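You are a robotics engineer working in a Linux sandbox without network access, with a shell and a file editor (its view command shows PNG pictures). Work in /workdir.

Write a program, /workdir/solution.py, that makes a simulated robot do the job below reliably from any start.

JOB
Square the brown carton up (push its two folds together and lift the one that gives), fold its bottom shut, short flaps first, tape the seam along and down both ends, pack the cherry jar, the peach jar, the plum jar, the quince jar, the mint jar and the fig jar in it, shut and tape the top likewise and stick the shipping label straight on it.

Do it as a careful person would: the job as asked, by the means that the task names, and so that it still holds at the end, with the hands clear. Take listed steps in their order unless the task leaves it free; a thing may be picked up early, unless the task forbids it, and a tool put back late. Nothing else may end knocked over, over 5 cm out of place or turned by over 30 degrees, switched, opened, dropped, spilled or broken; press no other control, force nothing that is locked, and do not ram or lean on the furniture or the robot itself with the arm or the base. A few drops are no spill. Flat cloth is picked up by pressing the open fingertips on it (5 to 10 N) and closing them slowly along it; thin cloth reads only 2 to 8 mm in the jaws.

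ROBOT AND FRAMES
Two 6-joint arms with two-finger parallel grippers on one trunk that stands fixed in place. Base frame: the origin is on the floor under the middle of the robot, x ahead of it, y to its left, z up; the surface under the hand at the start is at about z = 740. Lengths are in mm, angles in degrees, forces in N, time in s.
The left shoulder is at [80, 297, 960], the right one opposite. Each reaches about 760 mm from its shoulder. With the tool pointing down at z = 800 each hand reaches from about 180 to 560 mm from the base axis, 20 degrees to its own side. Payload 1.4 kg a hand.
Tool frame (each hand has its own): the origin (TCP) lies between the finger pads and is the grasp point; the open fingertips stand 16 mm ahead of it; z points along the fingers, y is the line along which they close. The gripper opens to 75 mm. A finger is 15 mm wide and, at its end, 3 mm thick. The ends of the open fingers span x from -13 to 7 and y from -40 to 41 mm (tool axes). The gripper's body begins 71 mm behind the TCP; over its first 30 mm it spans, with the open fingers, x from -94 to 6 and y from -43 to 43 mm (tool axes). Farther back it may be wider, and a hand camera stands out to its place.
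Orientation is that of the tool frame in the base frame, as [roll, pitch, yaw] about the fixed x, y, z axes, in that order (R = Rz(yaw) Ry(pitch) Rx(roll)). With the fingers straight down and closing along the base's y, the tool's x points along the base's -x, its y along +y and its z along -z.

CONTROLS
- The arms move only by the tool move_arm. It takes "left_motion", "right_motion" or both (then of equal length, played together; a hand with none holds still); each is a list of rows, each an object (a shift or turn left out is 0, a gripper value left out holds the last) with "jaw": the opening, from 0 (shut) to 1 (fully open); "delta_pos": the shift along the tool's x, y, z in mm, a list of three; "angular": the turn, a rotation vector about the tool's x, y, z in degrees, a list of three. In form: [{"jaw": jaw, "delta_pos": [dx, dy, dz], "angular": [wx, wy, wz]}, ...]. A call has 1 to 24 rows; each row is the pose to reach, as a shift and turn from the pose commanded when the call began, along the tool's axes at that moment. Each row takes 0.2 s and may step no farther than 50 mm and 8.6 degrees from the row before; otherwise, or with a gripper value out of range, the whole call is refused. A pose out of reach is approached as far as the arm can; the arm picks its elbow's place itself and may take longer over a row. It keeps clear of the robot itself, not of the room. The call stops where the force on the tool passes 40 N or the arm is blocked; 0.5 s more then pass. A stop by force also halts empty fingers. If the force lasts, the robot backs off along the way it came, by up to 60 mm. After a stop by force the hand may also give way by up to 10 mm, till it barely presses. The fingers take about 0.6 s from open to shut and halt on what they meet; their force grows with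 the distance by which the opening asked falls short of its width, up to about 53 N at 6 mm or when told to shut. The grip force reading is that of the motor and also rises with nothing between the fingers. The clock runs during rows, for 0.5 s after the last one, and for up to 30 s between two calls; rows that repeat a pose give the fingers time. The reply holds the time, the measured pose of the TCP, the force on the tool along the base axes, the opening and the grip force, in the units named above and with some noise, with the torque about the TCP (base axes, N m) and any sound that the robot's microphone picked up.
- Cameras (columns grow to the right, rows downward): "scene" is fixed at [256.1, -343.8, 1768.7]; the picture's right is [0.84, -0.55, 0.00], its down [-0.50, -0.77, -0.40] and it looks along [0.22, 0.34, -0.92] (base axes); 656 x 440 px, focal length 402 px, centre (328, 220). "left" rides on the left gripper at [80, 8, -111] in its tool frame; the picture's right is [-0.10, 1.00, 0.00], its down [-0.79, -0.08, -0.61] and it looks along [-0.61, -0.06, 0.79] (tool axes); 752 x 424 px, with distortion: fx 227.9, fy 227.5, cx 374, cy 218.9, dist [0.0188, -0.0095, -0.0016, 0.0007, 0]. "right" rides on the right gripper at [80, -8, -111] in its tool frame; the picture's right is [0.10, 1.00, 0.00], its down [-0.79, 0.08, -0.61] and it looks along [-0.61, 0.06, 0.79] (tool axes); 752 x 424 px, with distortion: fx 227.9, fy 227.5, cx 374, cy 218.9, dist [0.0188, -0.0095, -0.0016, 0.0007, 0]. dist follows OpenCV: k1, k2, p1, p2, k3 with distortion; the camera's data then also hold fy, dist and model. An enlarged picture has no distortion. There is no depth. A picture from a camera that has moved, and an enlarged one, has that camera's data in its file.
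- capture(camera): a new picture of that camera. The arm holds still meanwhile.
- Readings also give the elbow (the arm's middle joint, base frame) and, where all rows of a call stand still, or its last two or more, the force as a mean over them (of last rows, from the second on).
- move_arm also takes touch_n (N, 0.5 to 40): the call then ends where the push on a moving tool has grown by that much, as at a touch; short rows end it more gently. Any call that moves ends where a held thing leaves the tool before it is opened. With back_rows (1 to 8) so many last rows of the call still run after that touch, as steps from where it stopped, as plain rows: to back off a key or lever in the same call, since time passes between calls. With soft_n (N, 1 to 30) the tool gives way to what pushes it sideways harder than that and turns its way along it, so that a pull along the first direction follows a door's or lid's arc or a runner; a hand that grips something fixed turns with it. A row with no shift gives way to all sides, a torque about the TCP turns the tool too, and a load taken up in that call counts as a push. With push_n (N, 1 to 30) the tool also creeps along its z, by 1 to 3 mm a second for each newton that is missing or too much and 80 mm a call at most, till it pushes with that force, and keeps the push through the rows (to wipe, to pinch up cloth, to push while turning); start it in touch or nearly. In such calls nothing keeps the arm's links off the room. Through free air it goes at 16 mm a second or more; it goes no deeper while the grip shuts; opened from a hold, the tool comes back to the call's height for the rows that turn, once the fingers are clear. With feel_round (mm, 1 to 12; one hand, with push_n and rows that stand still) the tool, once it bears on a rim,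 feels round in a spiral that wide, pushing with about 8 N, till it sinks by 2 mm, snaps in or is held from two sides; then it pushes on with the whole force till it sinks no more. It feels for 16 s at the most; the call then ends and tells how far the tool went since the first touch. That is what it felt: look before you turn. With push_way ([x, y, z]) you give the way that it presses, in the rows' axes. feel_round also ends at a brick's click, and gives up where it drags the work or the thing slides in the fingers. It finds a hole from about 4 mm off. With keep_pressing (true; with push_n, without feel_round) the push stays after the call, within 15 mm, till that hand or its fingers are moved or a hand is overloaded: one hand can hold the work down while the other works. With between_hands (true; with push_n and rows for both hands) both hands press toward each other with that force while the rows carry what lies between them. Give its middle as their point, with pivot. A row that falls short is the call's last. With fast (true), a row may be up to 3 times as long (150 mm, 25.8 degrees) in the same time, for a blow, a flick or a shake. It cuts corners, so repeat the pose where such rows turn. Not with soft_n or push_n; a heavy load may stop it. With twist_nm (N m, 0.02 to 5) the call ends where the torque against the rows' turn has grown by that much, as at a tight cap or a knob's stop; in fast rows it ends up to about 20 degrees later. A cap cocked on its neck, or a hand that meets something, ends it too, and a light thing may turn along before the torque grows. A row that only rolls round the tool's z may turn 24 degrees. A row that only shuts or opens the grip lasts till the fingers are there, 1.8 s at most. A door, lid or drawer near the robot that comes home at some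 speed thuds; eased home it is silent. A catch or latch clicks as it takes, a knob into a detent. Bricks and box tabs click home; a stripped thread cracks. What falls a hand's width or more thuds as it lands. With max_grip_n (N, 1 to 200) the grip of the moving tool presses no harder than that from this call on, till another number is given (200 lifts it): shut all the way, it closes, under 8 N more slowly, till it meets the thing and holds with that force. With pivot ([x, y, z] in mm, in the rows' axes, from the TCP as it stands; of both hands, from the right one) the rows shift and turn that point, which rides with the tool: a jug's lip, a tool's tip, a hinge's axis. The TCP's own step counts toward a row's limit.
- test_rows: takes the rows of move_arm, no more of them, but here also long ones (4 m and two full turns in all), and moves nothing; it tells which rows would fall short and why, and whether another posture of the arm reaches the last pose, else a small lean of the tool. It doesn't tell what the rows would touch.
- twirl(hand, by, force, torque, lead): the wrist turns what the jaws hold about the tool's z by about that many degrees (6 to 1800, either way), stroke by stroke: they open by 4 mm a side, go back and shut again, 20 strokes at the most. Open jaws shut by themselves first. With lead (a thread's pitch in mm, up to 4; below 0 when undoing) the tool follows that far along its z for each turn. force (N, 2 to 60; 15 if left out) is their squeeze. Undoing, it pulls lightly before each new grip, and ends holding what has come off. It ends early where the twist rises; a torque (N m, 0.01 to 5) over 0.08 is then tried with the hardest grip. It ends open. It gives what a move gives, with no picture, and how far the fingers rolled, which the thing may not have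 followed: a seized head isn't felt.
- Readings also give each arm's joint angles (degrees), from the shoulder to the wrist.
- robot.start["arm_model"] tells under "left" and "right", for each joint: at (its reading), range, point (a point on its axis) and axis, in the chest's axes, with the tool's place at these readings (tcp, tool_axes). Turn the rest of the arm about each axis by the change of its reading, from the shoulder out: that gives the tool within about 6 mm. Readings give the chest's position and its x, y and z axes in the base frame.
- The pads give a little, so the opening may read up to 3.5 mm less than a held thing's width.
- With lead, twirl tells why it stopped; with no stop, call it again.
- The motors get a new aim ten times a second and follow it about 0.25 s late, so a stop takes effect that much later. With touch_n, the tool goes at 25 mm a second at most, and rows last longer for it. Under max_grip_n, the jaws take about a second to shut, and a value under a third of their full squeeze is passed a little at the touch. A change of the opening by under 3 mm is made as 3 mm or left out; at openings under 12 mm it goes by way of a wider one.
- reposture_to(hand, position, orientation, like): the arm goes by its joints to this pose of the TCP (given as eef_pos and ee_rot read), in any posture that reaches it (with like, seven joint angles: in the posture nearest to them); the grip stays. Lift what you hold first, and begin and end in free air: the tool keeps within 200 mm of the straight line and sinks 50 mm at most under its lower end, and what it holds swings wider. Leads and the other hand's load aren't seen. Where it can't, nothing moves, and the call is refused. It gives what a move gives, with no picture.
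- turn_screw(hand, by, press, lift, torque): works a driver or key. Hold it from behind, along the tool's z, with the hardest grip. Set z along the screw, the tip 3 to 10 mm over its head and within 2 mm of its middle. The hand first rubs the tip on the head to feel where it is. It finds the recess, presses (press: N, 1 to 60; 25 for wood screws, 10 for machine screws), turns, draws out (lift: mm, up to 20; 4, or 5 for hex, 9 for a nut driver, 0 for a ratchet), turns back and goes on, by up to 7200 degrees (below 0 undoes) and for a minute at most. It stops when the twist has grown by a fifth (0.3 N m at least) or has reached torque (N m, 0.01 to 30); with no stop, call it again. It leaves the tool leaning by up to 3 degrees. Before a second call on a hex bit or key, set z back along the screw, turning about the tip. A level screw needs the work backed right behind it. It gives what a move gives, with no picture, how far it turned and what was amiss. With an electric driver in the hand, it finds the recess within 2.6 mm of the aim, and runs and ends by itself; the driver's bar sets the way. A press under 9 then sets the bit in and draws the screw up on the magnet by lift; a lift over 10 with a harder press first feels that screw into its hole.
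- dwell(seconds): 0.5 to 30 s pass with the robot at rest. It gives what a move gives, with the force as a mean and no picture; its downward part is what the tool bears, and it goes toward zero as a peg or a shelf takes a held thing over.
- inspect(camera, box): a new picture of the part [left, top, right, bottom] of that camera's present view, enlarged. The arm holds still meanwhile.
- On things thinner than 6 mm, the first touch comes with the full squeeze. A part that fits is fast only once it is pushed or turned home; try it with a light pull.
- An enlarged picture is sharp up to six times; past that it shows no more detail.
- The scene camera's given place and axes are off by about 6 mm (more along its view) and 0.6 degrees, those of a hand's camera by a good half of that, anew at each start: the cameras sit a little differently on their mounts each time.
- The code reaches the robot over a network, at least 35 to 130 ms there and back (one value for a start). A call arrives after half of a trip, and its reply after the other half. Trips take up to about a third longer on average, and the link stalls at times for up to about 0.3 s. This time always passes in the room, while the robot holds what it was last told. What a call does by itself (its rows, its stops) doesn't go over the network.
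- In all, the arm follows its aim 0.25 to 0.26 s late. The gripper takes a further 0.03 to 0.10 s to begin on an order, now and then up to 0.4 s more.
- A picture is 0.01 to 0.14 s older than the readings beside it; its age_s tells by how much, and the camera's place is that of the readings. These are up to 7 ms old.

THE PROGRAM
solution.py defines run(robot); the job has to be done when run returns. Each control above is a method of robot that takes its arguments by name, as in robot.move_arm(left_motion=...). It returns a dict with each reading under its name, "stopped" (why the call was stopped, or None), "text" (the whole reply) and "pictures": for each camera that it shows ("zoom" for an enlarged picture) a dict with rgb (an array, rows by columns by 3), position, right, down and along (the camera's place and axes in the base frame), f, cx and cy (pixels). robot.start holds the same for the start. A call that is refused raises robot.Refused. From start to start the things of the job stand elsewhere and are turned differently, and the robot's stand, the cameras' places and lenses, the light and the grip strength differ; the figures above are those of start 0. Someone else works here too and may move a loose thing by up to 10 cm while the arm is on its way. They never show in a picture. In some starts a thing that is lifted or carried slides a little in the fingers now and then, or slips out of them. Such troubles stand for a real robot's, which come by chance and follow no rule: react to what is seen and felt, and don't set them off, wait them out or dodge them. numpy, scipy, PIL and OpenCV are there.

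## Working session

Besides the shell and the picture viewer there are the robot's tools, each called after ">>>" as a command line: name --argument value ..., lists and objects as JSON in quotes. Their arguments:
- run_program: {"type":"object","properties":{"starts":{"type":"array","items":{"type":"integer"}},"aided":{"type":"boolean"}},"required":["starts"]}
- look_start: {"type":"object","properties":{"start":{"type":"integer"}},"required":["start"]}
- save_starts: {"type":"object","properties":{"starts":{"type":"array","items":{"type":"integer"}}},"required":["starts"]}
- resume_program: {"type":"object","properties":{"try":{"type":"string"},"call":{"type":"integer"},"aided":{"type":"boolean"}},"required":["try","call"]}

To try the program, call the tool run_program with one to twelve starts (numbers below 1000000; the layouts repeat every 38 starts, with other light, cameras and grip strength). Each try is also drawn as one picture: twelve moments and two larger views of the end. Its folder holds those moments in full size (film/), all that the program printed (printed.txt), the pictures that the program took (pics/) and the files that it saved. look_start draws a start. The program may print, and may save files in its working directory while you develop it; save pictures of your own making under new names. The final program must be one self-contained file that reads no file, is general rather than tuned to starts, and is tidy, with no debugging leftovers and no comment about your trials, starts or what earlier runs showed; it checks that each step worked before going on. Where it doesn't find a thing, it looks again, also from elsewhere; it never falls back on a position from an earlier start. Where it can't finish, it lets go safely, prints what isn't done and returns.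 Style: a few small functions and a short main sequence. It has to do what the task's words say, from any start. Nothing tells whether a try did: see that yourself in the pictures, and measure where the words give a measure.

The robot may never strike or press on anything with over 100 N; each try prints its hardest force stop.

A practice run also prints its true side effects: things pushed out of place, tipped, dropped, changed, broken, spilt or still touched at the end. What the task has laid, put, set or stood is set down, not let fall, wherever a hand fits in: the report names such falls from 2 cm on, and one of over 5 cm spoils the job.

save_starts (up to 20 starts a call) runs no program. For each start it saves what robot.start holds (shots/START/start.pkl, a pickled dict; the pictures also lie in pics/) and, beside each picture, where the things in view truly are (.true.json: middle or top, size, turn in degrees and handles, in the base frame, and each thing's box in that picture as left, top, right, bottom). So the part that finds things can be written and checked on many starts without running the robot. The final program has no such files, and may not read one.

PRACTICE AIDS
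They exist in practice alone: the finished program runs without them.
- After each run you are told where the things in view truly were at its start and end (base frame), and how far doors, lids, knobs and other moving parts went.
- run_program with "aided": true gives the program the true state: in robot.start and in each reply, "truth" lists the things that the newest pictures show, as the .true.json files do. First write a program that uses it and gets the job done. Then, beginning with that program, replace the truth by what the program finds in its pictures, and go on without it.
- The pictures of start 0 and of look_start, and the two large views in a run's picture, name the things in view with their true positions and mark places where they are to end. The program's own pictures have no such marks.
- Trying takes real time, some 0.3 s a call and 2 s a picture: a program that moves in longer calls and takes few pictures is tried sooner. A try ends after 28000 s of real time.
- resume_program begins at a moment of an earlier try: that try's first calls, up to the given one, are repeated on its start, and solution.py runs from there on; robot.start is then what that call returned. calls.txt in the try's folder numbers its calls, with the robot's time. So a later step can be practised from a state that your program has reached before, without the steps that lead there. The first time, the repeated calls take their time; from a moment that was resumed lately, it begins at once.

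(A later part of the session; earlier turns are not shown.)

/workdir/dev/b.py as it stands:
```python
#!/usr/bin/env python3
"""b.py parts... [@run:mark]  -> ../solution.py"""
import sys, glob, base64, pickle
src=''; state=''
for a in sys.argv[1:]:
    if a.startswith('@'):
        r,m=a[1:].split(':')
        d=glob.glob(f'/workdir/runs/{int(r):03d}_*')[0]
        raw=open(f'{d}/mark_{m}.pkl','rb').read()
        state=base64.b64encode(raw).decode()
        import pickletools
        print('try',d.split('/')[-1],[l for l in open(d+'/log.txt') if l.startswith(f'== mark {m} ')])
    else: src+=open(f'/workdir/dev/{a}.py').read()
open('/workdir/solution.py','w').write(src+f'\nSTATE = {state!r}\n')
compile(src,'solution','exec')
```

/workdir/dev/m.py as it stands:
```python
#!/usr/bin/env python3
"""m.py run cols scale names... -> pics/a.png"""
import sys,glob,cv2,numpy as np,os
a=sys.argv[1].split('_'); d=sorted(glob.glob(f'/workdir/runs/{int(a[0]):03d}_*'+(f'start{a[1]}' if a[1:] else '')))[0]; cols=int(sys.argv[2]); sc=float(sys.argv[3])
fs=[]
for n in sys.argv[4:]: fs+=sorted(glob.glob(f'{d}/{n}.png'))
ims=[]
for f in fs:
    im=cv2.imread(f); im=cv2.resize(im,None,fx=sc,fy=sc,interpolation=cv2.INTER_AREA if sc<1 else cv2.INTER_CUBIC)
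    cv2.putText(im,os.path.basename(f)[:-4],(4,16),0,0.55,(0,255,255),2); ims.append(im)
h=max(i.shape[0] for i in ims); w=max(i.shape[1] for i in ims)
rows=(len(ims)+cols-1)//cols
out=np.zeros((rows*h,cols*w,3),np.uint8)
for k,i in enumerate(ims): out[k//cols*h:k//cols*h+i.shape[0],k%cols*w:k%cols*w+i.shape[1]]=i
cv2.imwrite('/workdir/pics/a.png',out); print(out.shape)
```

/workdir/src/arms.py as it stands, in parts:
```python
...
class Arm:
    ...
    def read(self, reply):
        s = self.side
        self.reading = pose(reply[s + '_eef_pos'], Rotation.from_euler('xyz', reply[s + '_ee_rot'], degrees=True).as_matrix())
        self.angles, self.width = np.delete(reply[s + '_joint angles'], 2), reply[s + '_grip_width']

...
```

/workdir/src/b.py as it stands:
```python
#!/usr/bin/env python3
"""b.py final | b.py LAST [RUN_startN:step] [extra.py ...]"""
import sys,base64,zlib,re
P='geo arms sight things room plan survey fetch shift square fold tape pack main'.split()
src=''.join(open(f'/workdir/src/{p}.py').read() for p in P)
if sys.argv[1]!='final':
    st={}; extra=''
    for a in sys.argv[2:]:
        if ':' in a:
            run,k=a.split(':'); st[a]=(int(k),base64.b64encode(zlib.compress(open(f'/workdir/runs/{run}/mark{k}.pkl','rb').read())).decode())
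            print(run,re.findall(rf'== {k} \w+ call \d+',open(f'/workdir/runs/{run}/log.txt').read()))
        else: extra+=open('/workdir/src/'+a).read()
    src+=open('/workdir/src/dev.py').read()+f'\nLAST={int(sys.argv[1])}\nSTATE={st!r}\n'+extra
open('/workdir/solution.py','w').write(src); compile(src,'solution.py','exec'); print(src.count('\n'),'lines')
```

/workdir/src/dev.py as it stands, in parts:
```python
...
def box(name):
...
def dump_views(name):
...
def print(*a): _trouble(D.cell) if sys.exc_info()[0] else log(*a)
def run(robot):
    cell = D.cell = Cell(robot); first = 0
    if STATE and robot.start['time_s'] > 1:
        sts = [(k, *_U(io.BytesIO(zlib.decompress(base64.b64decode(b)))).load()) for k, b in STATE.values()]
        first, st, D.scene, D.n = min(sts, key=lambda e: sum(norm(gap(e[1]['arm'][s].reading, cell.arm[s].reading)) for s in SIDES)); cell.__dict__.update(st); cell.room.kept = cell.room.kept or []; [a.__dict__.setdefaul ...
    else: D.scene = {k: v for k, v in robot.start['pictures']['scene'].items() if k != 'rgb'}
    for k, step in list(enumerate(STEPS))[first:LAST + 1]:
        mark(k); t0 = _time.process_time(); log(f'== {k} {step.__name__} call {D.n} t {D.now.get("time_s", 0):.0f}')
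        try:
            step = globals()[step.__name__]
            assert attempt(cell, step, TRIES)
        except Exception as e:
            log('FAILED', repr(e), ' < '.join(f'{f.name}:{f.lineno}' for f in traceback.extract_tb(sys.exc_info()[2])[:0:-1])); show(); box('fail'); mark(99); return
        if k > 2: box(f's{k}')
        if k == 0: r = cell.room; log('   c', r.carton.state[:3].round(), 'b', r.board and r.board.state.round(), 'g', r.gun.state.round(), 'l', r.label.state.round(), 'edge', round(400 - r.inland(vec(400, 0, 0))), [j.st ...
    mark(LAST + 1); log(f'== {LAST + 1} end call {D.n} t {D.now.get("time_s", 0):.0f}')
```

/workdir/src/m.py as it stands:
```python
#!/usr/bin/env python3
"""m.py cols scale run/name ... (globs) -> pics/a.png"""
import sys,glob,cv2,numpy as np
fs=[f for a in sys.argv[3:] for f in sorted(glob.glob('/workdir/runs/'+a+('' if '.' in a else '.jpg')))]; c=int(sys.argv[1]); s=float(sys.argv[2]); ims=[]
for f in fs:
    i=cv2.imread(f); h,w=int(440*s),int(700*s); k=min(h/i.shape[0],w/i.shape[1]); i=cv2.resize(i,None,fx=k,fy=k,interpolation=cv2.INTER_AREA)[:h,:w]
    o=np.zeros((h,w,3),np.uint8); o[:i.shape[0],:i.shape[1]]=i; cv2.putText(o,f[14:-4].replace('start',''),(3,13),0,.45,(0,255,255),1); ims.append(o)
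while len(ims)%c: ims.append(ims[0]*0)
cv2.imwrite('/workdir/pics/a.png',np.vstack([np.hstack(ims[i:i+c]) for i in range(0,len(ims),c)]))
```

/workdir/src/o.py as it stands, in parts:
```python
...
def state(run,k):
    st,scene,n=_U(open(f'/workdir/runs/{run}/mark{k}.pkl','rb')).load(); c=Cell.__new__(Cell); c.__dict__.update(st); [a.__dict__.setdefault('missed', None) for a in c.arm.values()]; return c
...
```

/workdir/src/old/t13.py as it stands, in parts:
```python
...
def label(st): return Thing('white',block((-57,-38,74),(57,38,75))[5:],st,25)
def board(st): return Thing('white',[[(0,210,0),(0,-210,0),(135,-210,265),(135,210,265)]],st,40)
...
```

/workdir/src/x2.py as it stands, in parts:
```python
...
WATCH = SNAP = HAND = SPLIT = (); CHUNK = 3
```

```bash
cd /workdir/src; cat > /tmp/t1.py <<'E'
from o import *
c=state('099_start18',99); r=c.room
print(r.board and r.board.state, r.gun and r.gun.state, r.label and r.label.state,[j.state for j in r.jars], r.rim)
E
python3 -c "exec(open('/tmp/t1.py').read())"; cat fold.py tape.py; ./m.py 3 .7 099_start11/tr3 099_start11/tr4 099_start11/s9 099_start15/tr1 099_start15/tr2 099_start15/tr3
```

```text
[642.3  98.3   0.2] [ 434.  -181.2   10.6] [ 474.7 -340.     0.1] [array([403. , 326.1,   0. ]), array([444.6, 513.8,   0. ]), array([589.9, 333.5,   0. ]), array([567.6, 463.2,   0. ]), array([346.9, 533. ,   0. ])] [[ 845.  650.]
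 [ 735.  695.]
 [ 210.  695.]
 [ 200.  170.]
 [ 200. -620.]
 [ 740. -635.]
 [ 780. -630.]
 [ 845. -585.]]


# ---------------------------------------------------------------- folding the flaps

def flap_point(k, bend, off, radius):
    """A point this far off the outer face of flap k when it is bent in."""
    s, c = sincos(bend)
    crease = 111.75 * OUT[k] + 42 * Z if k % 2 else 76.75 * OUT[k] + 46 * Z
    return crease + radius * (c * Z - s * OUT[k]) + (CARD / 2 + 1 + off) * (c * OUT[k] + s * Z)


def on_short(k, bend, off=0):
    R = rot(Y, OUT[k, 0] * np.interp(bend, (0, 90, 150), (38, 35, 20))) @ frame(-Z, OUT[k])
    return held(flap_point(k, bend, off, 52), R, (np.interp(bend, (0, 60, 130), (-10, -2, 7)), 0, 16))


def on_long(k, bend, off=0, along=-50):
    return held(flap_point(k, bend, off, 57) + along * X, rot(X, -OUT[k, 1] * np.interp(bend, (0, 90), (28, 32))) @ rot(Y, -31) @ DOWN)


def on_first_long(k, bend, off=0):
    return on_long(k, bend, off, -70)


def across_shorts(height, reach=55):
    """The fingers' sloping edge lying level over the gap between the short flaps."""
    s, c = sincos(40)
    return held((-reach, 20, height), frame(-s * X - c * Z, Z), (-10, 0, 16))


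SHORTS, LONGS = {LEFT: 3, RIGHT: 1}, {LEFT: 2, RIGHT: 0}
SHORT_NEEDS = [(side, T) for side, k in SHORTS.items() for T in (raised(on_short(k, 0, 18), 30), on_short(k, 0, 18), on_short(k, 60), on_short(k, 135))]
LONG_NEEDS = [(side, on_long(k, bend, off)) for side, k in LONGS.items() for bend, off in ((0, 18), (90, 0))]
FIRST_LONG_NEEDS = [(RIGHT, across_shorts(46)), (RIGHT, across_shorts(130, 30)), (LEFT, on_first_long(0, 0, 18)), (LEFT, on_first_long(0, 90))]


def face_flaps(cell, F, finger, flaps):
    """Brings each hand's fingertips to its flap (flaps: side to k) as that stands."""
    bends = cell.room.carton.state[4:8]
    for side, k in flaps.items():
        cell.travel(side, raised(F @ finger(k, bends[k], 18), 30), jaw=0)
    confirm(cell)
    cell.move({side: [F @ finger(k, bends[k], off) for off in (15, 0)] for side, k in flaps.items()}, step=10)


def fold(cell, F, finger, flaps, bends):
    """Folds the flaps in through these bends, pushing harder or softer as the fingertips trail or lead."""
    forces = {side: max(norm(cell.arm[side].push), 3) for side in flaps}
    for bend in bends:
        s, c = sincos(bend)
        ways = {side: F[:3, :3] @ (-c * OUT[k] - s * Z) for side, k in flaps.items()}
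        cell.move({side: F @ finger(k, bend) for side, k in flaps.items()}, step=7, push={side: forces[side] * ways[side] for side in flaps})
        for side, k in flaps.items():
            forces[side] = np.clip(forces[side] + 0.4 * cell.arm[side].behind() @ ways[side], 0, 18)
            cell.room.carton.state[4 + k] = max(cell.room.carton.state[4 + k], 0.6 * (bend - 8.5))
    if max(cell.arm[side].behind() @ ways[side] for side in flaps) > 15:
        raise Trouble('a flap jams')


def leave_flaps(cell, F, finger, flaps, bend):
    """Gives the creases time to set, then lets the flaps spring back from this bend."""
    cell.call('dwell', seconds=10)
    rest = 0.64 * (bend - 8.5)
    cell.move({side: [F @ finger(k, b) for b in np.linspace(bend, rest, 4)[1:]] + [F @ finger(k, min(rest - 8, 65), 25)] for side, k in flaps.items()},
              step=12, push=dict.fromkeys(flaps, 0 * Z))
    cell.move({side: raised(cell.goal(side), 50) for side in flaps})
    cell.room.carton.state[4:8][list(flaps.values())] = rest


def check_flaps(cell, flaps, unfolded=0):
    """Makes sure that these flaps have not sprung back to where they stood."""
    views, carton = see_carton(cell), cell.room.carton
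    if likelier(views, carton, flaps, unfolded) > 15:
        carton.state[4:8][list(flaps)] = unfolded
        raise Trouble('the flaps do not stay down')


def fold_shorts(cell, F, bend):
    face_flaps(cell, F, on_short, SHORTS)
    fold(cell, F, on_short, SHORTS, np.linspace(cell.room.carton.state[[5, 7]].min(), bend, 14)[1:])
    leave_flaps(cell, F, on_short, SHORTS, bend)


def fold_bottom_shorts(cell):
    """They are pressed far into the empty carton, so that they stay down by themselves."""
    fold_shorts(cell, bring(cell, SHORT_NEEDS), 138)
    check_flaps(cell, (1, 3))


def face_longs(cell):
    """Brings the carton, if that can be, to where it can also be taped, and the hands to its long flaps. Returns its level frame."""
    bring(cell, LONG_NEEDS + TAPE_NEEDS, TAPE_BODY, 4, -np.inf)
    F = bring(cell, LONG_NEEDS, enough=0)
    face_flaps(cell, F, on_long, LONGS)
    return F


def fold_bottom_longs(cell):
    F = face_longs(cell)
    fold(cell, F, on_long, LONGS, np.linspace(cell.room.carton.state[[4, 6]].min(), 90, 10)[1:])
    leave_flaps(cell, F, on_long, LONGS, 90)
    check_flaps(cell, (0, 2))


def fold_top_shorts(cell):
    """They rise again over the jars, so the right hand holds them down until the first long flap is over them."""
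    F, first = bring(cell, SHORT_NEEDS + FIRST_LONG_NEEDS + [(LEFT, raised(pinch(2, 38), height)) for height in (0, 70)]), {LEFT: 0}
    fold_shorts(cell, F, 108)
    check_flaps(cell, (1, 3))
    F = level(cell.room.carton)
    cell.travel(RIGHT, F @ across_shorts(135))
    cell.go(RIGHT, F @ across_shorts(72), step=12)
    cell.arm[RIGHT].spot = vec(-50, 0, -18)
    cell.go(RIGHT, F @ across_shorts(46), step=5, push=-8 * Z)
    face_flaps(cell, F, on_first_long, first)
    fold(cell, F, on_first_long, first, (10, 20, 30, 40))
    cell.go(RIGHT, F @ across_shorts(70), F @ across_shorts(135, 30), push=0 * Z, step=12)
    cell.arm[RIGHT].unload()
    cell.rest(RIGHT)
    fold(cell, F, on_first_long, first, (50, 60, 70, 80, 90))
    leave_flaps(cell, F, on_first_long, first, 90)
    cell.room.carton.state[[5, 7]] = 88
    check_flaps(cell, (0,))


def fold_top_longs(cell):
    """The right hand presses the first one down, and so holds the carton, while the left one folds the second."""
    F = face_longs(cell)
    fold(cell, F, on_long, {RIGHT: 0}, np.linspace(cell.room.carton.state[4], 90, 5)[1:])
    cell.go(RIGHT, push=-18 * Z)
    fold(cell, F, on_long, {LEFT: 2}, np.linspace(cell.room.carton.state[6], 90, 10)[1:])
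    leave_flaps(cell, F, on_long, LONGS, 90)
    check_flaps(cell, (0, 2))


# ---------------------------------------------------------------- taping

ROLLER, TOP = vec(104.5, -60, 29), 47.7


def gun_at(x, z, slope, y=0):
    """The gun upright over the seam, with its roller's middle here and its handle rising by slope toward the robot."""
    s, c = sincos(slope)
    return held((x, y, z), frame(-Y, vec(c, 0, -s)), ROLLER)


def astride(bend):
    """The open fingers on both long flaps at this bend: pose and opening."""
    point = flap_point(2, bend, 0, 53)
    return held((-47, 0, point[2]), rot(Y, -28) @ DOWN, (0, 0, 16)), 2 * point[1]


BESIDE_SEAM = touching((-80, 62, TOP), rot(X, -30) @ rot(Y, -25) @ DOWN @ rot(Z, 10))
TAPE_WAY = [gun_at(*stop) for stop in ((148, 90, 85), (145, -10, 85), (127, 72, 83), (-105, 63, 75), (-113, 63, 55), (-128, 63, 48),
                                       (-136, 30, 44), (-128.5, -10, 44), (-145, 35, 58))]
TAPE_NEEDS = [(RIGHT, G @ WORK_GRIP) for G in TAPE_WAY] + [(BOTH, (BESIDE_SEAM, G @ WORK_GRIP)) for G in TAPE_WAY[4:6]]
TAPE_NEEDS += [(LEFT, T) for T in (astride(90)[0], raised(astride(50)[0], 30), BESIDE_SEAM, raised(BESIDE_SEAM, 30))]
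TAPE_BODY = np.vstack([at(G, Gun().outline()) for G in TAPE_WAY[:3]])


def press_seam(cell, F):
    first = min(cell.room.carton.state[[4, 6]].min(), 60)
    T, opening = astride(first)
    cell.travel(LEFT, raised(F @ T, 30), jaw=opening)
    confirm(cell)
    for bend in np.linspace(first, 90, 4):
        T, opening = astride(bend)
        cell.go(LEFT, F @ T, jaw=opening, push=-0.5 * max(bend - 45, 0) * Z, step=6)


def roll(cell, F, *stops, push=(0, 0), step=6):
    """Takes the roller through these stops. Returns whether tape was heard to come off the roll."""
    cell.heard = ''
    cell.go(RIGHT, *[F @ gun_at(*stop) @ cell.arm[RIGHT].grip for stop in stops], push=F[:3, :3] @ (push[0], 0, push[1]), step=step)
    return 'rip' in cell.heard


def tape_end(cell, F, x, slope, first, last):
    """Rolls on the end wall at x from one height to another, and again harder if no tape comes."""
    way = -np.sign(x)
    for force in (7, 10):
        roll(cell, F, (x - 10 * way, first, slope))
        roll(cell, F, (x, first, slope), step=4)
        roll(cell, F, *[(x, first, slope)] * 2, push=(force * way, 0))
        if roll(cell, F, (x, last, slope), push=(force * way, 0)):
            return roll(cell, F, (x, last, slope), (x - 8 * way, last, slope))
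        roll(cell, F, (x - 10 * way, last, slope))
    raise Trouble('the tape does not stick to the end')


def draw_tape(cell, F):
    """Rolls up the far end, along the seam and down the near end; the left hand makes way once the roller holds the flaps."""
    roll(cell, F, (148, 90, 85), (145, 0, 85), step=25)
    tape_end(cell, F, 128, 85, -10, 34)
    roll(cell, F, (134, 72, 83), (104, 70, 83), (98, 64, 83))
    roll(cell, F, (96, 63, 83), (96, 62, 83), push=(0, -12))
    cell.lift(25, LEFT)
    cell.go(LEFT, raised(F @ BESIDE_SEAM, 30), jaw=0)
    cell.press({LEFT: F @ BESIDE_SEAM}, {LEFT: -18 * Z})
    if not roll(cell, F, (60, 62, 82), (20, 62, 80), (-20, 62, 78), (-60, 62, 76), (-102, 62, 75), push=(0, -11), step=10):
        raise Trouble('the tape does not stick to the seam')
    roll(cell, F, (-110, 64, 55), (-128, 65, 48), (-138, 50, 44), step=8)
    tape_end(cell, F, -128, 44, 32, -10)
    roll(cell, F, (-145, 35, 58), (-140, 70, 75), (-100, 100, 82), (-40, 130, 82, -50), step=12)
    cell.room.carton.state[4:8] = 90


def tape_seam(cell):
    if cell.room.carton.state[[4, 6]].min() < 89:
        F = bring(cell, TAPE_NEEDS, TAPE_BODY, 0.5)
        take_gun(cell, [WORK_GRIP])
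        cell.travel(RIGHT, F @ gun_at(140, 130, 80, -110) @ cell.arm[RIGHT].grip)
        press_seam(cell, F)
        seen = check_gun(cell)
        planned, spare = [margin(RIGHT, F @ TAPE_WAY @ grip).min() for grip in (WORK_GRIP, cell.arm[RIGHT].grip)]
        if not seen or spare < min(planned - 4, 0):
            raise Trouble('the gun has slipped in the fingers')
        cell.arm[RIGHT].spot = at(inv(cell.arm[RIGHT].grip), ROLLER)
        draw_tape(cell, F)
        cell.lift(40, LEFT)
        cell.rest(LEFT)
        put(cell, RIGHT, cell.room.gun_park)
    check_flaps(cell, (0, 2), 52)
```

View /workdir/pics/a.png

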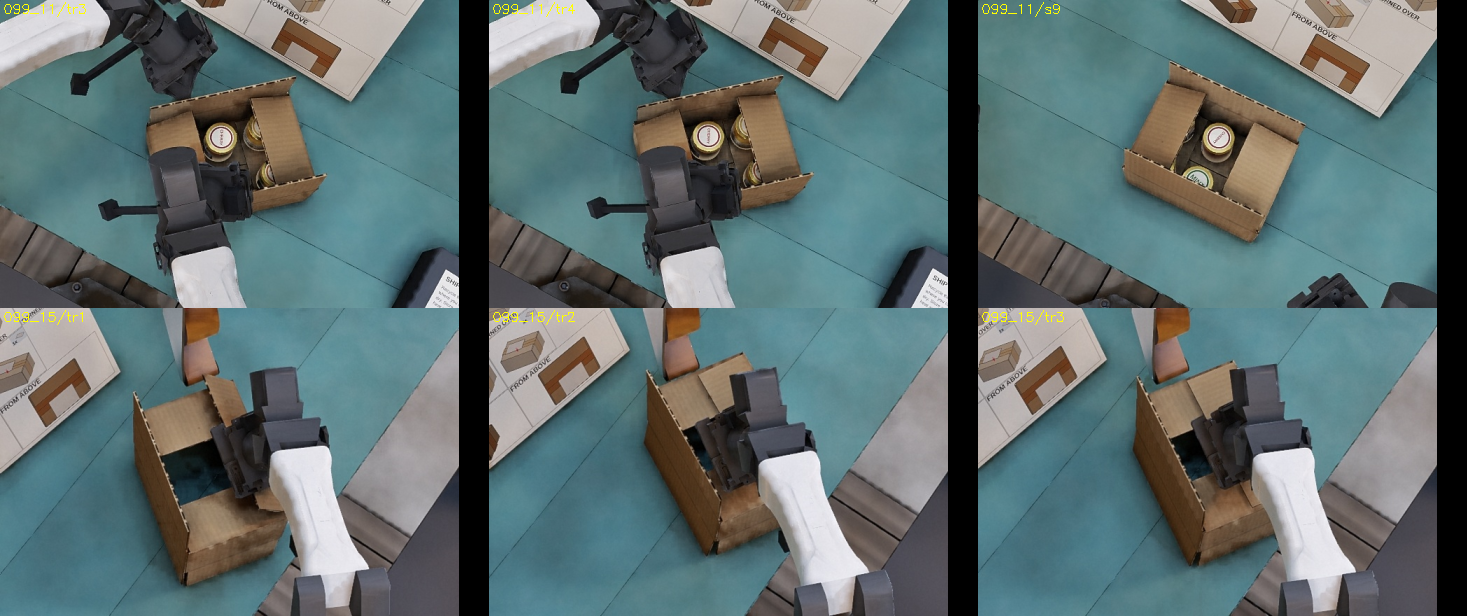

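```bash
cd /workdir/src; cat x2.py x4.py; grep -A8 "== 9" ../runs/099_start11/log.txt | cut -c1-220; grep -B3 -A5 "== 5" ../runs/099_start15/log.txt | cut -c1-220; ./b.py 5 099_start15:5 099_start11:9 x2.py x4.py
```

```text
_go = Rig.move
def _m(self, paths, *a, **k):
    names = [f.name for f in traceback.extract_stack()]
    w = [f for f in traceback.extract_stack() if f.name in WATCH]
    if not w or 'travel' in names or 'confirm' in names: return _go(self, paths, *a, **k)
    paths = {s: [p] if isinstance(p, np.ndarray) else list(p) for s, p in paths.items()}; n = max(map(len, paths.values()))
    p0 = {s: self.arm[s].push for s in paths}; chunk = CHUNK if w[-1].name in SPLIT else 999
    for lo in range(0, n, chunk):
        hi = min(lo + chunk, n); kk = dict(k)
        if k.get('push'): kk['push'] = {s: p0[s] + (np.asarray(v) - p0[s]) * hi / n for s, v in k['push'].items()}
        _go(self, {s: p[lo:hi] or p[-1:] for s, p in paths.items()}, *a, **kk)
        tag = f'{w[-1].name[:6]}:{w[-1].lineno}'
        if w[-1].name in HAND and list(paths) == [RIGHT]:
            cv2.imwrite(f'h{D.n:04d}.jpg', self.call('inspect', camera='right', box=[290, 130, 480, 260])['pictures']['zoom']['rgb'][:, :, ::-1])
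        if w[-1].name in SNAP:
            snap(f'm{D.n:04d}', vec(*self.room.carton.state[:2], 800)); t = truth()
            tag += ' ' + ' '.join(sorted(''.join(w[0] for w in k.split()) + ':%.0f' % v['now'] for k, v in t.items() if 'now' in v and 1.0 < abs(v['now']) < 177 and abs(v['now'] - 2) > .5))
            if 'brown carton' in t: tag += f" fw{np.round(t['brown carton']['centre'])}"
        show(tag, SIDES if w[-1].name in SPLIT else list(paths))
Rig.move = _m
WATCH = SNAP = HAND = SPLIT = (); CHUNK = 3
TRIES=1; WATCH=SNAP=SPLIT=('open_tube',); CHUNK=3
== 9 fold_top_shorts call 556 t 1172
 shift carry l [396 76 -26] to [415 -20 -75] ease 13
 at [413 -17 -73] ease 12
 likelier (1, 3) 0 -239
 likelier (0,) 0 -31
 [623] s9 est [445 -11 -88 91 52 88 0 88] sup [0.84, 0.95, 0.86] true [450 -19 787] az -88 up 1.00 btf:8 bw:91 ftf:-0 ltf:64 lw:89 rtf:78 rw:89
== 10 fold_top_longs call 623 t 1325
 shift hug lr [445 -11 -88] to [450 -80 -50] ease 0
 shift carry l [451 -78 -50] to [465 -90 -48] ease 7
 at [416 21 -87] ease 17
 likelier (1, 3) 0 -86
 [262] s4 est [418 17 -87 88 -20 83 0 83] sup [0.82, 0.85, 0.79] true [422 26 861] az -87 up -1.00 bbf:-10 bw:92 fbf:0 lbf:81 lw:88 rbf:86 rw:88
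== 5 fold_bottom_longs call 262 t 497
 shift carry l [418 17 -87] to [475 -30 -38] ease 10
 at [477 -28 -36] ease 10
 at [477 -28 -36] ease 22
 likelier (0, 2) 0 9
 [299] s5 est [438 -74 -31 88 52 83 52 83] sup [0.82, 0.95, 0.76] true [441 -61 861] az -32 up -1.00 bbf:40 btf:1 bw:93 fbf:1 lbf:84 rbf:88 rw:87
099_start15 ['== 5 fold_bottom_longs call 262']
099_start11 ['== 9 fold_top_shorts call 556']
2218 lines
```

```bash
cd /workdir/src; cat > x4.py <<'E'
TRIES=1; WATCH=SNAP=('fold',); SPLIT=('fold',); CHUNK=9
_fs=fold_shorts
def fold_shorts(*a):
    global WATCH
    w=WATCH; WATCH=(); _fs(*a); WATCH=w
_cf=check_flaps
def check_flaps(cell,flaps,*a):
    _cf(cell,flaps,*a)
    if flaps!=(1,3): dump_views('cf'); box('cf'); raise SystemExit
E
sed -i 's/except Exception as e:/except (Exception, SystemExit) as e:/' dev.py; ./b.py 9 099_start15:5 099_start11:9 x2.py x4.py
```

```text
099_start15 ['== 5 fold_bottom_longs call 262']
099_start11 ['== 9 fold_top_shorts call 556']
2226 lines
```

>>> resume_program --try "099_start15" --call 262 --aided true

```text
start 15: the program ran to its end; ended at 576 s after 47 calls; force stops 0; side effects: none; picture: runs/100_start15/film.png
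truly, at the start (base frame, mm): brown carton middle [404.0, 42.0, 742.0], turned -84.0 degrees; cherry jar middle [593.0, 381.0, 770.0], turned 110.0 degrees; brown carton inside top [365.0, 38.0, 818.0], turned -84.0 degrees; peach jar middle [570.0, 285.0, 770.0], turned -22.0 degrees; plum jar middle [393.0, 305.0, 770.0], turned -81.0 degrees; quince jar middle [348.0, 219.0, 770.0], turned 65.0 degrees; mint jar middle [695.0, 333.0, 770.0], turned 49.0 degrees; fig jar middle [499.0, 450.0, 770.0], turned 166.0 degrees; shipping label middle [567.0, -471.0, 815.0], turned -93.0 degrees; brown carton front bottom flap middle [321.0, 34.0, 742.0], turned to 0.0 degrees (shut 90.0, open 0.0); brown carton left bottom flap middle [321.0, 69.0, 748.0], turned to 0.0 degrees (shut 90.0, open 0.0); brown carton back bottom flap middle [336.0, -115.0, 751.0], turned to 0.0 degrees (shut 90.0, open 0.0); brown carton left wall middle [400.0, 77.0, 748.0], turned to 2.0 degrees (shut 90.0, open 0.0); brown carton back wall middle [419.0, -107.0, 751.0], turned to 178.0 degrees (shut 90.0, open 0.0); brown carton left top flap middle [480.0, 85.0, 748.0], turned to 0.0 degrees (shut 90.0, open 0.0); brown carton front top flap middle [487.0, 51.0, 742.0], turned to 0.0 degrees (shut 90.0, open 0.0)
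truly, at the end (base frame, mm): brown carton middle [484.0, 1.0, 861.0], turned 149.0 degrees; cherry jar middle [406.0, 542.0, 770.0], turned 139.0 degrees; brown carton inside top [444.0, -65.0, 901.0], turned 149.0 degrees; peach jar middle [421.0, 478.0, 770.0], turned -54.0 degrees; plum jar middle [410.0, 383.0, 770.0], turned -82.0 degrees; quince jar middle [488.0, 375.0, 770.0], turned 169.0 degrees; mint jar middle [343.0, 490.0, 770.0], turned 137.0 degrees; fig jar middle [347.0, 426.0, 770.0], turned 68.0 degrees; shipping label middle [567.0, -471.0, 815.0], turned -93.0 degrees; brown carton back bottom flap middle [412.0, -107.0, 937.0], turned to 39.5 degrees (shut 90.0, open 0.0); brown carton back wall middle [399.0, -127.0, 861.0], turned to 92.5 degrees (shut 90.0, open 0.0); brown carton right bottom flap middle [378.0, -27.0, 904.0], turned to 88.5 degrees (shut 90.0, open 0.0); brown carton left bottom flap middle [506.0, -100.0, 908.0], turned to 83.0 degrees (shut 90.0, open 0.0); brown carton right wall middle [346.0, -6.0, 861.0], turned to 87.5 degrees (shut 90.0, open 0.0); brown carton front bottom flap middle [484.0, 1.0, 945.0], turned to 0.6 degrees (shut 90.0, open 0.0); brown carton back top flap middle [400.0, -127.0, 778.0], turned to 1.3 degrees (shut 90.0, open 0.0)
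truly, parts that move: brown carton front bottom flap turns from 90 (shut) to 0 (open) degrees: 0 at the start, 0 to 10.7 on the way, 0.6 at the end; brown carton left bottom flap turns from 90 (shut) to 0 (open) degrees: 0 at the start, 0 to 134.4 on the way, 83 at the end; brown carton back bottom flap turns from 90 (shut) to 0 (open) degrees: 0 at the start, -42.3 to 54.4 on the way, 39.5 at the end; brown carton left wall turns from 90 (shut) to 0 (open) degrees: 2 at the start, 2 to 135 on the way, 87.5 at the end; brown carton back wall turns from 90 (shut) to 0 (open) degrees: 178 at the start, 45 to 178 on the way, 92.5 at the end; brown carton left top flap turns from 90 (shut) to 0 (open) degrees: 0 at the start, -0.8 to 0.4 on the way, -0.5 at the end; brown carton front top flap turns from 90 (shut) to 0 (open) degrees: 0 at the start, -4 to 3.5 on the way, -0.7 at the end; brown carton back top flap turns from 90 (shut) to 0 (open) degrees: 0 at the start, -3.7 to 2.4 on the way, 1.3 at the end
```

>>> resume_program --try "099_start11" --call 556 --aided true

```text
start 11: the program ran to its end; ended at 1326 s after 77 calls; force stops 0; side effects: none; picture: runs/101_start11/film.png
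truly, at the start (base frame, mm): cherry jar middle [330.0, 453.0, 770.0], turned 12.0 degrees; brown carton inside top [446.0, 91.0, 818.0], turned -113.0 degrees; peach jar middle [455.0, 253.0, 770.0], turned 151.0 degrees; plum jar middle [315.0, 234.0, 770.0], turned 154.0 degrees; quince jar middle [370.0, 343.0, 770.0], turned 39.0 degrees; mint jar middle [619.0, 253.0, 770.0], turned -113.0 degrees; fig jar middle [481.0, 374.0, 770.0], turned -177.0 degrees; shipping label middle [398.0, -480.0, 815.0], turned -95.0 degrees; brown carton back bottom flap middle [347.0, -30.0, 751.0], turned to 0.0 degrees (shut 90.0, open 0.0); brown carton back wall middle [424.0, -63.0, 751.0], turned to 178.0 degrees (shut 90.0, open 0.0); brown carton front bottom flap middle [406.0, 108.0, 742.0], turned to 0.0 degrees (shut 90.0, open 0.0); brown carton left bottom flap middle [423.0, 139.0, 748.0], turned to 0.0 degrees (shut 90.0, open 0.0); brown carton back top flap middle [502.0, -95.0, 751.0], turned to 0.0 degrees (shut 90.0, open 0.0); brown carton left wall middle [497.0, 108.0, 748.0], turned to 2.0 degrees (shut 90.0, open 0.0); brown carton front top flap middle [560.0, 43.0, 742.0], turned to 0.0 degrees (shut 90.0, open 0.0); brown carton left top flap middle [570.0, 76.0, 748.0], turned to 0.0 degrees (shut 90.0, open 0.0)
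truly, at the end (base frame, mm): brown carton middle [497.0, -2.0, 787.0], turned -75.0 degrees; cherry jar middle [458.0, -10.0, 774.0], turned 177.0 degrees; quince jar middle [478.0, -76.0, 778.0], turned -136.0 degrees; shipping label middle [398.0, -480.0, 815.0], turned -95.0 degrees; brown carton back top flap middle [378.0, -36.0, 857.0], turned to 51.0 degrees (shut 90.0, open 0.0); brown carton right top flap middle [442.0, -94.0, 831.0], turned to 87.8 degrees (shut 90.0, open 0.0); brown carton left top flap middle [405.0, 48.0, 832.0], turned to 86.2 degrees (shut 90.0, open 0.0); brown carton left wall middle [394.0, 85.0, 787.0], turned to 88.9 degrees (shut 90.0, open 0.0); brown carton right wall middle [452.0, -131.0, 787.0], turned to 88.9 degrees (shut 90.0, open 0.0); brown carton back wall middle [349.0, -44.0, 787.0], turned to 91.1 degrees (shut 90.0, open 0.0); brown carton front top flap middle [498.0, -2.0, 871.0], turned to -0.5 degrees (shut 90.0, open 0.0); brown carton left bottom flap middle [405.0, 48.0, 745.0], turned to 89.7 degrees (shut 90.0, open 0.0); brown carton right bottom flap middle [442.0, -94.0, 745.0], turned to 89.7 degrees (shut 90.0, open 0.0); label feeder middle [424.0, -483.0, 777.0], turned -95.0 degrees; brown carton front bottom flap middle [460.0, -12.0, 742.0], turned to 90.0 degrees (shut 90.0, open 0.0)
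truly, parts that move: brown carton back bottom flap turns from 90 (shut) to 0 (open) degrees: 0 at the start, -42.5 to 90.5 on the way, 90 at the end; brown carton back wall turns from 90 (shut) to 0 (open) degrees: 178 at the start, 45 to 178 on the way, 91.1 at the end; brown carton front bottom flap turns from 90 (shut) to 0 (open) degrees: 0 at the start, 0 to 90.4 on the way, 90 at the end; brown carton left bottom flap turns from 90 (shut) to 0 (open) degrees: 0 at the start, 0 to 141.6 on the way, 89.7 at the end; brown carton back top flap turns from 90 (shut) to 0 (open) degrees: 0 at the start, -4.6 to 90.3 on the way, 51 at the end; brown carton left wall turns from 90 (shut) to 0 (open) degrees: 2 at the start, 2 to 135 on the way, 88.9 at the end; brown carton front top flap turns from 90 (shut) to 0 (open) degrees: 0 at the start, -3.4 to 3.7 on the way, -0.5 at the end; brown carton left top flap turns from 90 (shut) to 0 (open) degrees: 0 at the start, -1.1 to 106.2 on the way, 86.2 at the end
```

```bash
cd /workdir/src; cat ../runs/100_start15/log.txt ../runs/101_start11/log.txt | cut -c1-230; ./m.py 4 .55 '100_start15/m0*' '101_start11/m0*'
```

```text
== 5 fold_bottom_longs call 262 t 0
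 shift carry l [418 17 -87] to [475 -30 -38] ease 10
 at [475 -29 -37] ease 11
 at [475 -29 -37] ease 22
 [284] fold:1723 bbf:-7 bw:92 lbf:81 rbf:86 rw:88 fw[529 42 861] | l [485 71 967] off [-2 -2 0] P[-2 -0 1] w0.0 | r [381 -69 967] off [1 -0 0] P[1 1 0] w0.0
 [286] fold:1723 bw:92 fbf:4 lbf:81 rbf:86 rw:88 fw[531 38 861] | l [483 68 964] off [4 5 -3] P[-1 -2 0] w0.0 | r [385 -65 965] off [-2 -6 -3] P[2 2 -0] w0.0
 [288] fold:1723 bbf:19 bw:91 fbf:9 lbf:81 rbf:86 rw:89 fw[528 31 861] | l [480 57 964] off [8 3 -2] P[-4 -2 2] w0.0 | r [394 -54 962] off [-1 -5 -4] P[5 5 -2] w0.0
 [290] fold:1723 bbf:28 bw:91 fbf:11 lbf:82 rbf:86 rw:89 fw[528 29 861] | l [481 52 959] off [16 7 -2] P[-6 -7 -2] w0.0 | r [397 -49 958] off [-4 -8 -4] P[7 7 -5] w0.0
 [292] fold:1723 bbf:40 bw:92 fbf:5 ftf:-2 lbf:83 rbf:88 rw:88 fw[529 26 861] | l [484 50 947] off [25 13 -8] P[-11 -9 -1] w0.0 | r [403 -44 952] off [-4 -11 -3] P[10 9 -10] w0.0
 [294] fold:1723 bbf:51 bw:93 fbf:3 ftf:-4 lbf:85 rbf:89 rw:87 fw[527 23 861] | l [482 48 933] off [29 18 -13] P[-13 -10 -5] w0.0 | r [405 -40 942] off [-7 -15 -4] P[12 11 -15] w0.0
 [296] fold:1723 bbf:44 bw:92 fbf:1 ftf:-2 lbf:85 rbf:89 rw:88 fw[484 3 861] | l [439 31 917] off [-10 7 -20] P[-3 -1 -2] w0.0 | r [406 -30 918] off [-10 -10 -18] P[2 3 -4] w0.0
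 [298] fold:1723 bbf:43 bw:93 lbf:84 rbf:89 rw:87 fw[482 2 861] | l [432 29 907] off [-15 8 -18] P[1 -1 1] w0.0 | r [407 -24 910] off [-12 -7 -15] P[3 2 -5] w0.0
 [300] fold:1723 bbf:50 bw:93 lbf:85 rbf:92 rw:87 fw[484 1 861] | l [442 25 904] off [-4 6 -9] P[0 -3 -0] w0.0 | r [414 -18 906] off [-6 -3 -7] P[3 1 -4] w0.0
 likelier (0, 2) 0 40
TROUBLE 1 the flaps do not stay down check_flaps:1746 < check_flaps:2225 < fold_bottom_longs:1773
 [307] | l [278 230 1065] off [-1 1 -3] P[-2 2 4] w0.0 | r [279 -228 1067] off [-1 0 -1] P[-2 -0 2] w0.0
 [308] tr1 est [436 -69 -31 92 0 83 0 83] sup [0.83, 0.89, 0.75] true [441 -63 861] az -32 up -1.00 bbf:40 btf:1 bw:92 fbf:1 lbf:83 rbf:88 rw:88
FAILED AssertionError() 
 [308] | l [278 230 1065] off [-1 1 -3] P[-2 2 4] w0.0 | r [279 -228 1067] off [-1 0 -1] P[-2 -0 2] w0.0
 [309] fail est [436 -69 -31 92 0 83 0 83] sup [0.83, 0.89, 0.75] true [441 -63 861] az -32 up -1.00 bbf:40 btf:1 bw:92 fbf:1 lbf:83 rbf:88 rw:88
== 9 fold_top_shorts call 556 t 0
 shift carry l [396 76 -26] to [415 -20 -75] ease 13
 at [413 -17 -74] ease 12
 likelier (1, 3) 0 -201
 [606] fold:1723 btf:6 bw:91 fbf:90 lbf:90 ltf:92 lw:89 fw[492 0 787] | l [324 27 893] off [-3 -2 -0] P[6 -2 -5] w0.0 | r [435 -10 831] off [1 2 -3] P[-0 0 -6] w0.0
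 [608] fold:1723 btf:13 bw:91 fbf:90 lbf:90 ltf:93 lw:89 fw[492 0 787] | l [332 29 890] off [-5 -3 -1] P[9 -1 -6] w0.0 | r [435 -10 831] off [1 2 -3] P[-0 0 -6] w0.0
 [610] fold:1723 btf:24 bw:91 fbf:90 lbf:90 ltf:93 lw:89 fw[493 0 787] | l [340 31 886] off [-5 -3 -1] P[11 -1 -9] w0.0 | r [435 -9 830] off [0 3 -4] P[-0 -1 -4] w0.0
 [612] fold:1723 btf:37 bw:91 fbf:90 lbf:90 ltf:94 lw:89 rtf:97 fw[493 0 787] | l [351 32 881] off [-3 -5 -1] P[9 1 -8] w0.0 | r [435 -9 830] off [0 2 -4] P[-0 -1 -4] w0.0
 [617] fold:1723 bbf:90 btf:48 bw:91 lbf:90 ltf:86 lw:89 rtf:88 fw[494 -1 787] | l [360 34 876] off [-1 -5 0] P[8 -0 -9] w0.0 | r [281 -231 1070] off [1 -3 1] P[1 -0 -1] w0.0
 [619] fold:1723 bbf:90 btf:60 bw:91 lbf:90 ltf:87 lw:89 rtf:88 fw[494 -1 787] | l [365 35 867] off [-1 -6 -0] P[7 -0 -10] w0.0 | r [281 -231 1070] off [1 -3 1] P[2 0 -2] w0.0
 [621] fold:1723 bbf:90 btf:73 bw:91 lbf:90 ltf:88 lw:89 rtf:89 fw[494 -1 787] | l [370 36 858] off [-1 -6 -1] P[5 0 -10] w0.0 | r [280 -232 1069] off [1 -3 1] P[1 -0 -1] w0.0
 [623] fold:1723 bbf:90 btf:86 bw:91 fbf:90 lbf:90 ltf:89 lw:89 fw[494 -1 787] | l [372 37 848] off [-2 -6 -2] P[3 1 -9] w0.0 | r [280 -232 1069] off [1 -3 1] P[1 -0 -1] w0.0
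 [625] fold:1723 bbf:90 btf:90 bw:91 lbf:90 ltf:90 lw:89 fw[497 -2 787] | l [376 38 842] off [1 -5 3] P[7 -1 -16] w0.0 | r [281 -232 1069] off [1 -3 1] P[1 -0 -1] w0.0
 likelier (0,) 0 -229
 [632] cf est [419 -19 -75 92 52 88 0 88] sup [0.88, 0.92, 0.9] true [423 -23 787] az -75 up 1.00 btf:51 bw:91 ftf:-0 ltf:86 lw:89 rtf:88 rw:89
FAILED SystemExit() check_flaps:2226 < fold_top_shorts:1794 < attempt:2062
 [632] | l [284 229 1071] off [4 0 3] P[-2 -1 1] w0.0 | r [281 -232 1069] off [1 -3 1] P[1 -0 -1] w0.0
 [633] fail est [419 -19 -75 92 52 88 0 88] sup [0.88, 0.92, 0.9] true [423 -23 787] az -75 up 1.00 btf:51 bw:91 ftf:-0 ltf:86 lw:89 rtf:88 rw:89
```

View /workdir/pics/a.png

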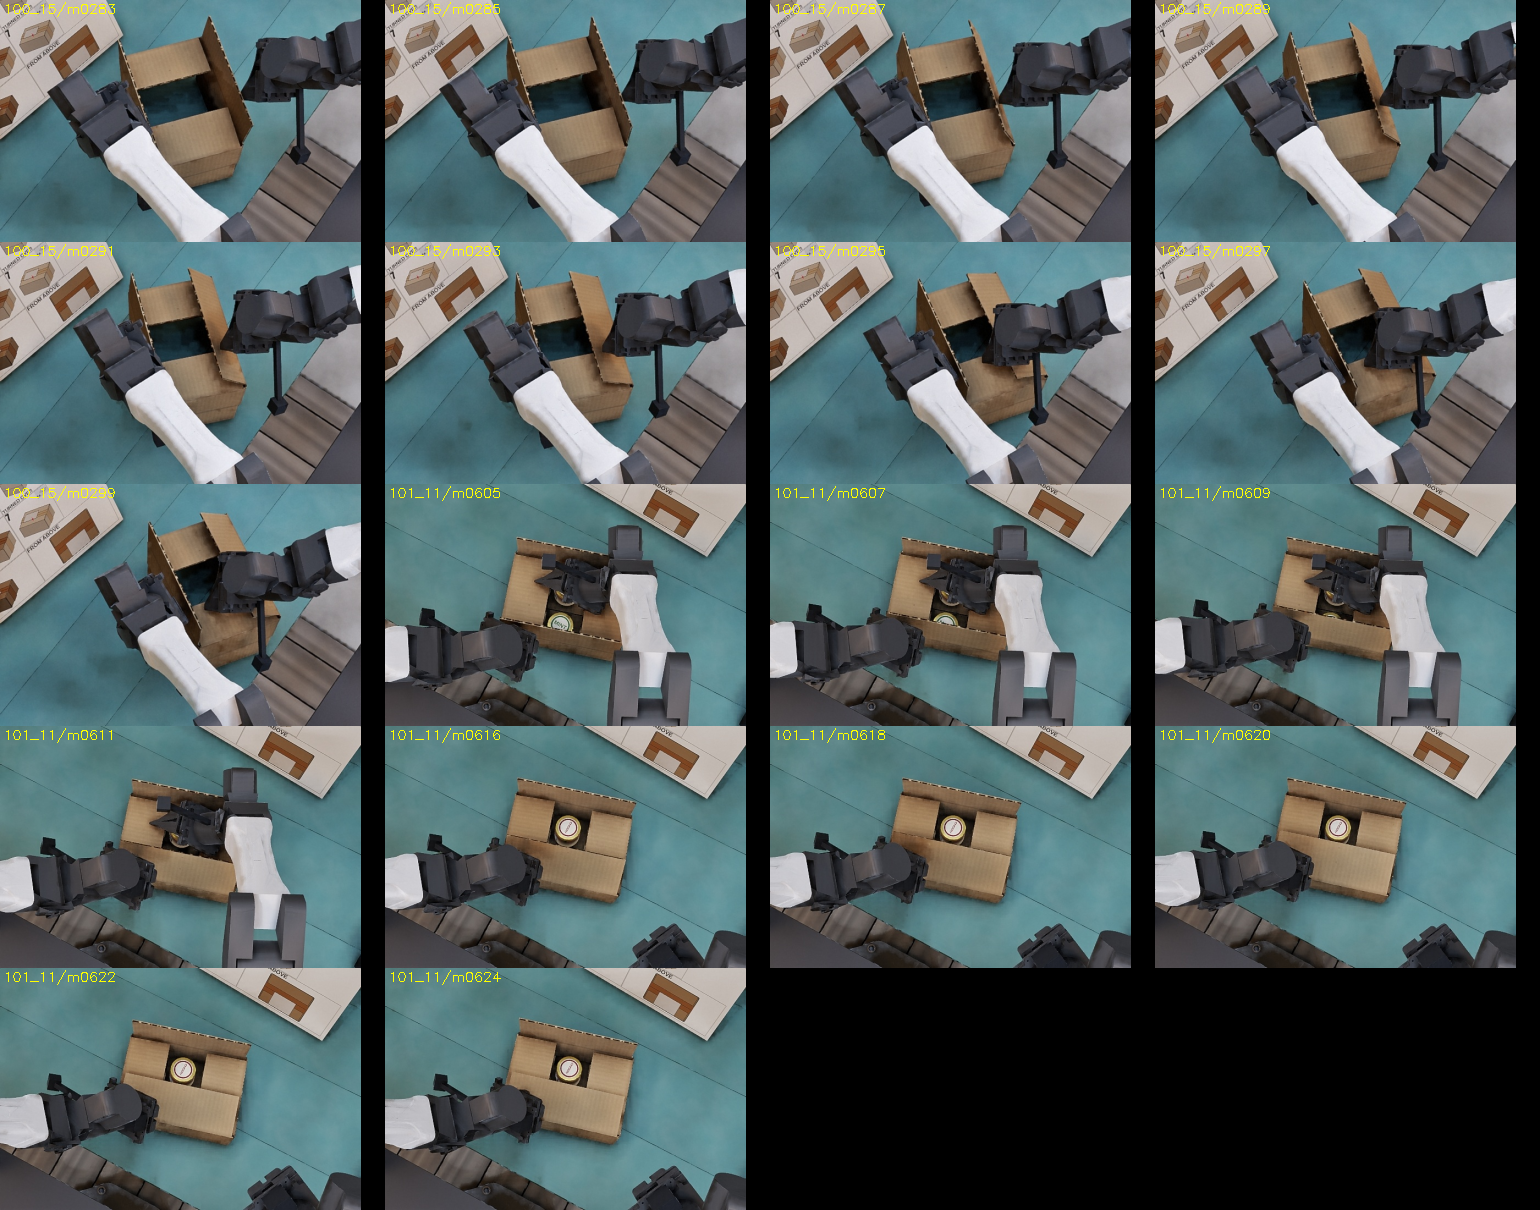

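```bash
cd /workdir/src; sed -n 596,622p ../runs/099_start11/calls.txt | cut -c1-90 | tr '\n' ';'; cat > ../solution.py <<'E'
import cv2, numpy as np
def run(robot):
    r=robot.inspect(camera='scene',box=[130,110,330,244]); cv2.imwrite('z.jpg',r['pictures']['zoom']['rgb'][:,:,::-1])
    r=robot.capture(camera='scene'); cv2.imwrite('y.jpg',r['pictures']['scene']['rgb'][:,:,::-1])
    print([(t['name'][13:],t.get('now')) for t in r['truth'] if 'top' in t['name']],{k:v for k,v in robot.start.items() if 'eef' in k or k.endswith('t_force')})
E
```

```text
596 1270.9 s capture;597 1277.7 s move_arm;598 1278.7 s move_arm;599 1280.6 s move_arm;600 1282.4 s move_arm;601 1285.5 s move_arm;602 1285.6 s capture;603 1285.7 s capture;604 1288.0 s move_arm;605 1289.0 s move_arm;606 1290.1 s move_arm;607 1291.2 s move_arm;608 1292.4 s move_arm;609 1294.8 s move_arm;610 1301.0 s move_arm;611 1302.4 s move_arm;612 1303.7 s move_arm;613 1304.7 s move_arm;614 1305.8 s move_arm;615 1306.8 s move_arm;616 1307.8 s move_arm;617 1318.5 s dwell;618 1320.9 s move_arm;619 1322.0 s move_arm;620 1324.6 s move_arm;621 1324.7 s capture;622 1324.8 s capture;
```

>>> resume_program --try "099_start11" --call 608 --aided true

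```text
start 11: the program ran to its end; ended at 1293 s after 2 calls; force stops 0; side effects: post carton left top is still touched; post carton back top is still touched; post carton right top is still touched; picture: runs/102_start11/film.png
truly, at the start (base frame, mm): cherry jar middle [330.0, 453.0, 770.0], turned 12.0 degrees; brown carton inside top [446.0, 91.0, 818.0], turned -113.0 degrees; peach jar middle [455.0, 253.0, 770.0], turned 151.0 degrees; plum jar middle [315.0, 234.0, 770.0], turned 154.0 degrees; quince jar middle [370.0, 343.0, 770.0], turned 39.0 degrees; mint jar middle [619.0, 253.0, 770.0], turned -113.0 degrees; fig jar middle [481.0, 374.0, 770.0], turned -177.0 degrees; shipping label middle [398.0, -480.0, 815.0], turned -95.0 degrees; brown carton back bottom flap middle [347.0, -30.0, 751.0], turned to 0.0 degrees (shut 90.0, open 0.0); brown carton back wall middle [424.0, -63.0, 751.0], turned to 178.0 degrees (shut 90.0, open 0.0); brown carton front bottom flap middle [406.0, 108.0, 742.0], turned to 0.0 degrees (shut 90.0, open 0.0); brown carton left bottom flap middle [423.0, 139.0, 748.0], turned to 0.0 degrees (shut 90.0, open 0.0); brown carton back top flap middle [502.0, -95.0, 751.0], turned to 0.0 degrees (shut 90.0, open 0.0); brown carton left wall middle [497.0, 108.0, 748.0], turned to 2.0 degrees (shut 90.0, open 0.0); brown carton front top flap middle [560.0, 43.0, 742.0], turned to 0.0 degrees (shut 90.0, open 0.0); brown carton left top flap middle [570.0, 76.0, 748.0], turned to 0.0 degrees (shut 90.0, open 0.0)
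truly, at the end (base frame, mm): brown carton middle [496.0, 0.0, 787.0], turned -76.0 degrees; cherry jar middle [457.0, -8.0, 774.0], turned 177.0 degrees; brown carton inside top [422.0, -19.0, 748.0], turned -76.0 degrees; peach jar middle [404.0, -94.0, 778.0], turned -99.0 degrees; quince jar middle [476.0, -74.0, 778.0], turned -136.0 degrees; mint jar middle [382.0, -27.0, 774.0], turned -95.0 degrees; fig jar middle [440.0, 59.0, 778.0], turned 5.0 degrees; shipping label middle [398.0, -480.0, 815.0], turned -95.0 degrees; brown carton left top flap middle [404.0, 51.0, 826.0], turned to 94.0 degrees (shut 90.0, open 0.0); brown carton back top flap middle [363.0, -37.0, 868.0], turned to 24.0 degrees (shut 90.0, open 0.0); brown carton front top flap middle [496.0, 0.0, 871.0], turned to -0.5 degrees (shut 90.0, open 0.0); brown carton left wall middle [394.0, 88.0, 787.0], turned to 89.0 degrees (shut 90.0, open 0.0); brown carton left bottom flap middle [404.0, 51.0, 745.0], turned to 89.7 degrees (shut 90.0, open 0.0); brown carton front bottom flap middle [459.0, -10.0, 742.0], turned to 90.0 degrees (shut 90.0, open 0.0); brown carton back wall middle [348.0, -41.0, 787.0], turned to 91.0 degrees (shut 90.0, open 0.0); brown carton back bottom flap middle [385.0, -31.0, 742.0], turned to 90.0 degrees (shut 90.0, open 0.0)
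truly, parts that move: brown carton back bottom flap turns from 90 (shut) to 0 (open) degrees: 0 at the start, 0 to 90 on the way, 90 at the end; brown carton back wall turns from 90 (shut) to 0 (open) degrees: 178 at the start, 91 to 178 on the way, 91 at the end; brown carton front bottom flap turns from 90 (shut) to 0 (open) degrees: 0 at the start, 0 to 90 on the way, 90 at the end; brown carton left bottom flap turns from 90 (shut) to 0 (open) degrees: 0 at the start, 0 to 89.8 on the way, 89.7 at the end; brown carton back top flap turns from 90 (shut) to 0 (open) degrees: 0 at the start, -1.6 to 24 on the way, 24 at the end; brown carton left wall turns from 90 (shut) to 0 (open) degrees: 2 at the start, 2 to 89 on the way, 89 at the end; brown carton front top flap turns from 90 (shut) to 0 (open) degrees: 0 at the start, -0.5 to 0 on the way, -0.5 at the end; brown carton left top flap turns from 90 (shut) to 0 (open) degrees: 0 at the start, -0.4 to 106.1 on the way, 94 at the end
[('left top flap', 94.0), ('back top flap', 24.0), ('front top flap', -0.5)] {'left_eef_pos': [334.0, 38.1, 881.9], 'left_force': [-9.0, -2.2, 8.2], 'right_eef_pos': [425.2, 36.7, 848.9], 'right_force': [0.0, 0.1, 5.0]}
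```

```bash
cd /workdir/src; python3 - <<'E'
import cv2
a=cv2.imread('/workdir/runs/102_start11/y.jpg'); b=cv2.imread('/workdir/runs/102_start11/z.jpg'); print(a.shape,b.shape)
import json,glob,numpy as np
fs=sorted(glob.glob('/workdir/runs/099_start11/pics/*_left.png')); 
ims=[cv2.resize(cv2.imread(f),(656,370)) for f in sorted(glob.glob('/workdir/runs/099_start11/pics/*.png')) if 0]
cv2.imwrite('/workdir/pics/a.png',np.hstack([a,cv2.resize(b,(656,440))]))
E
```

```text
(440, 656, 3) (440, 656, 3)
```

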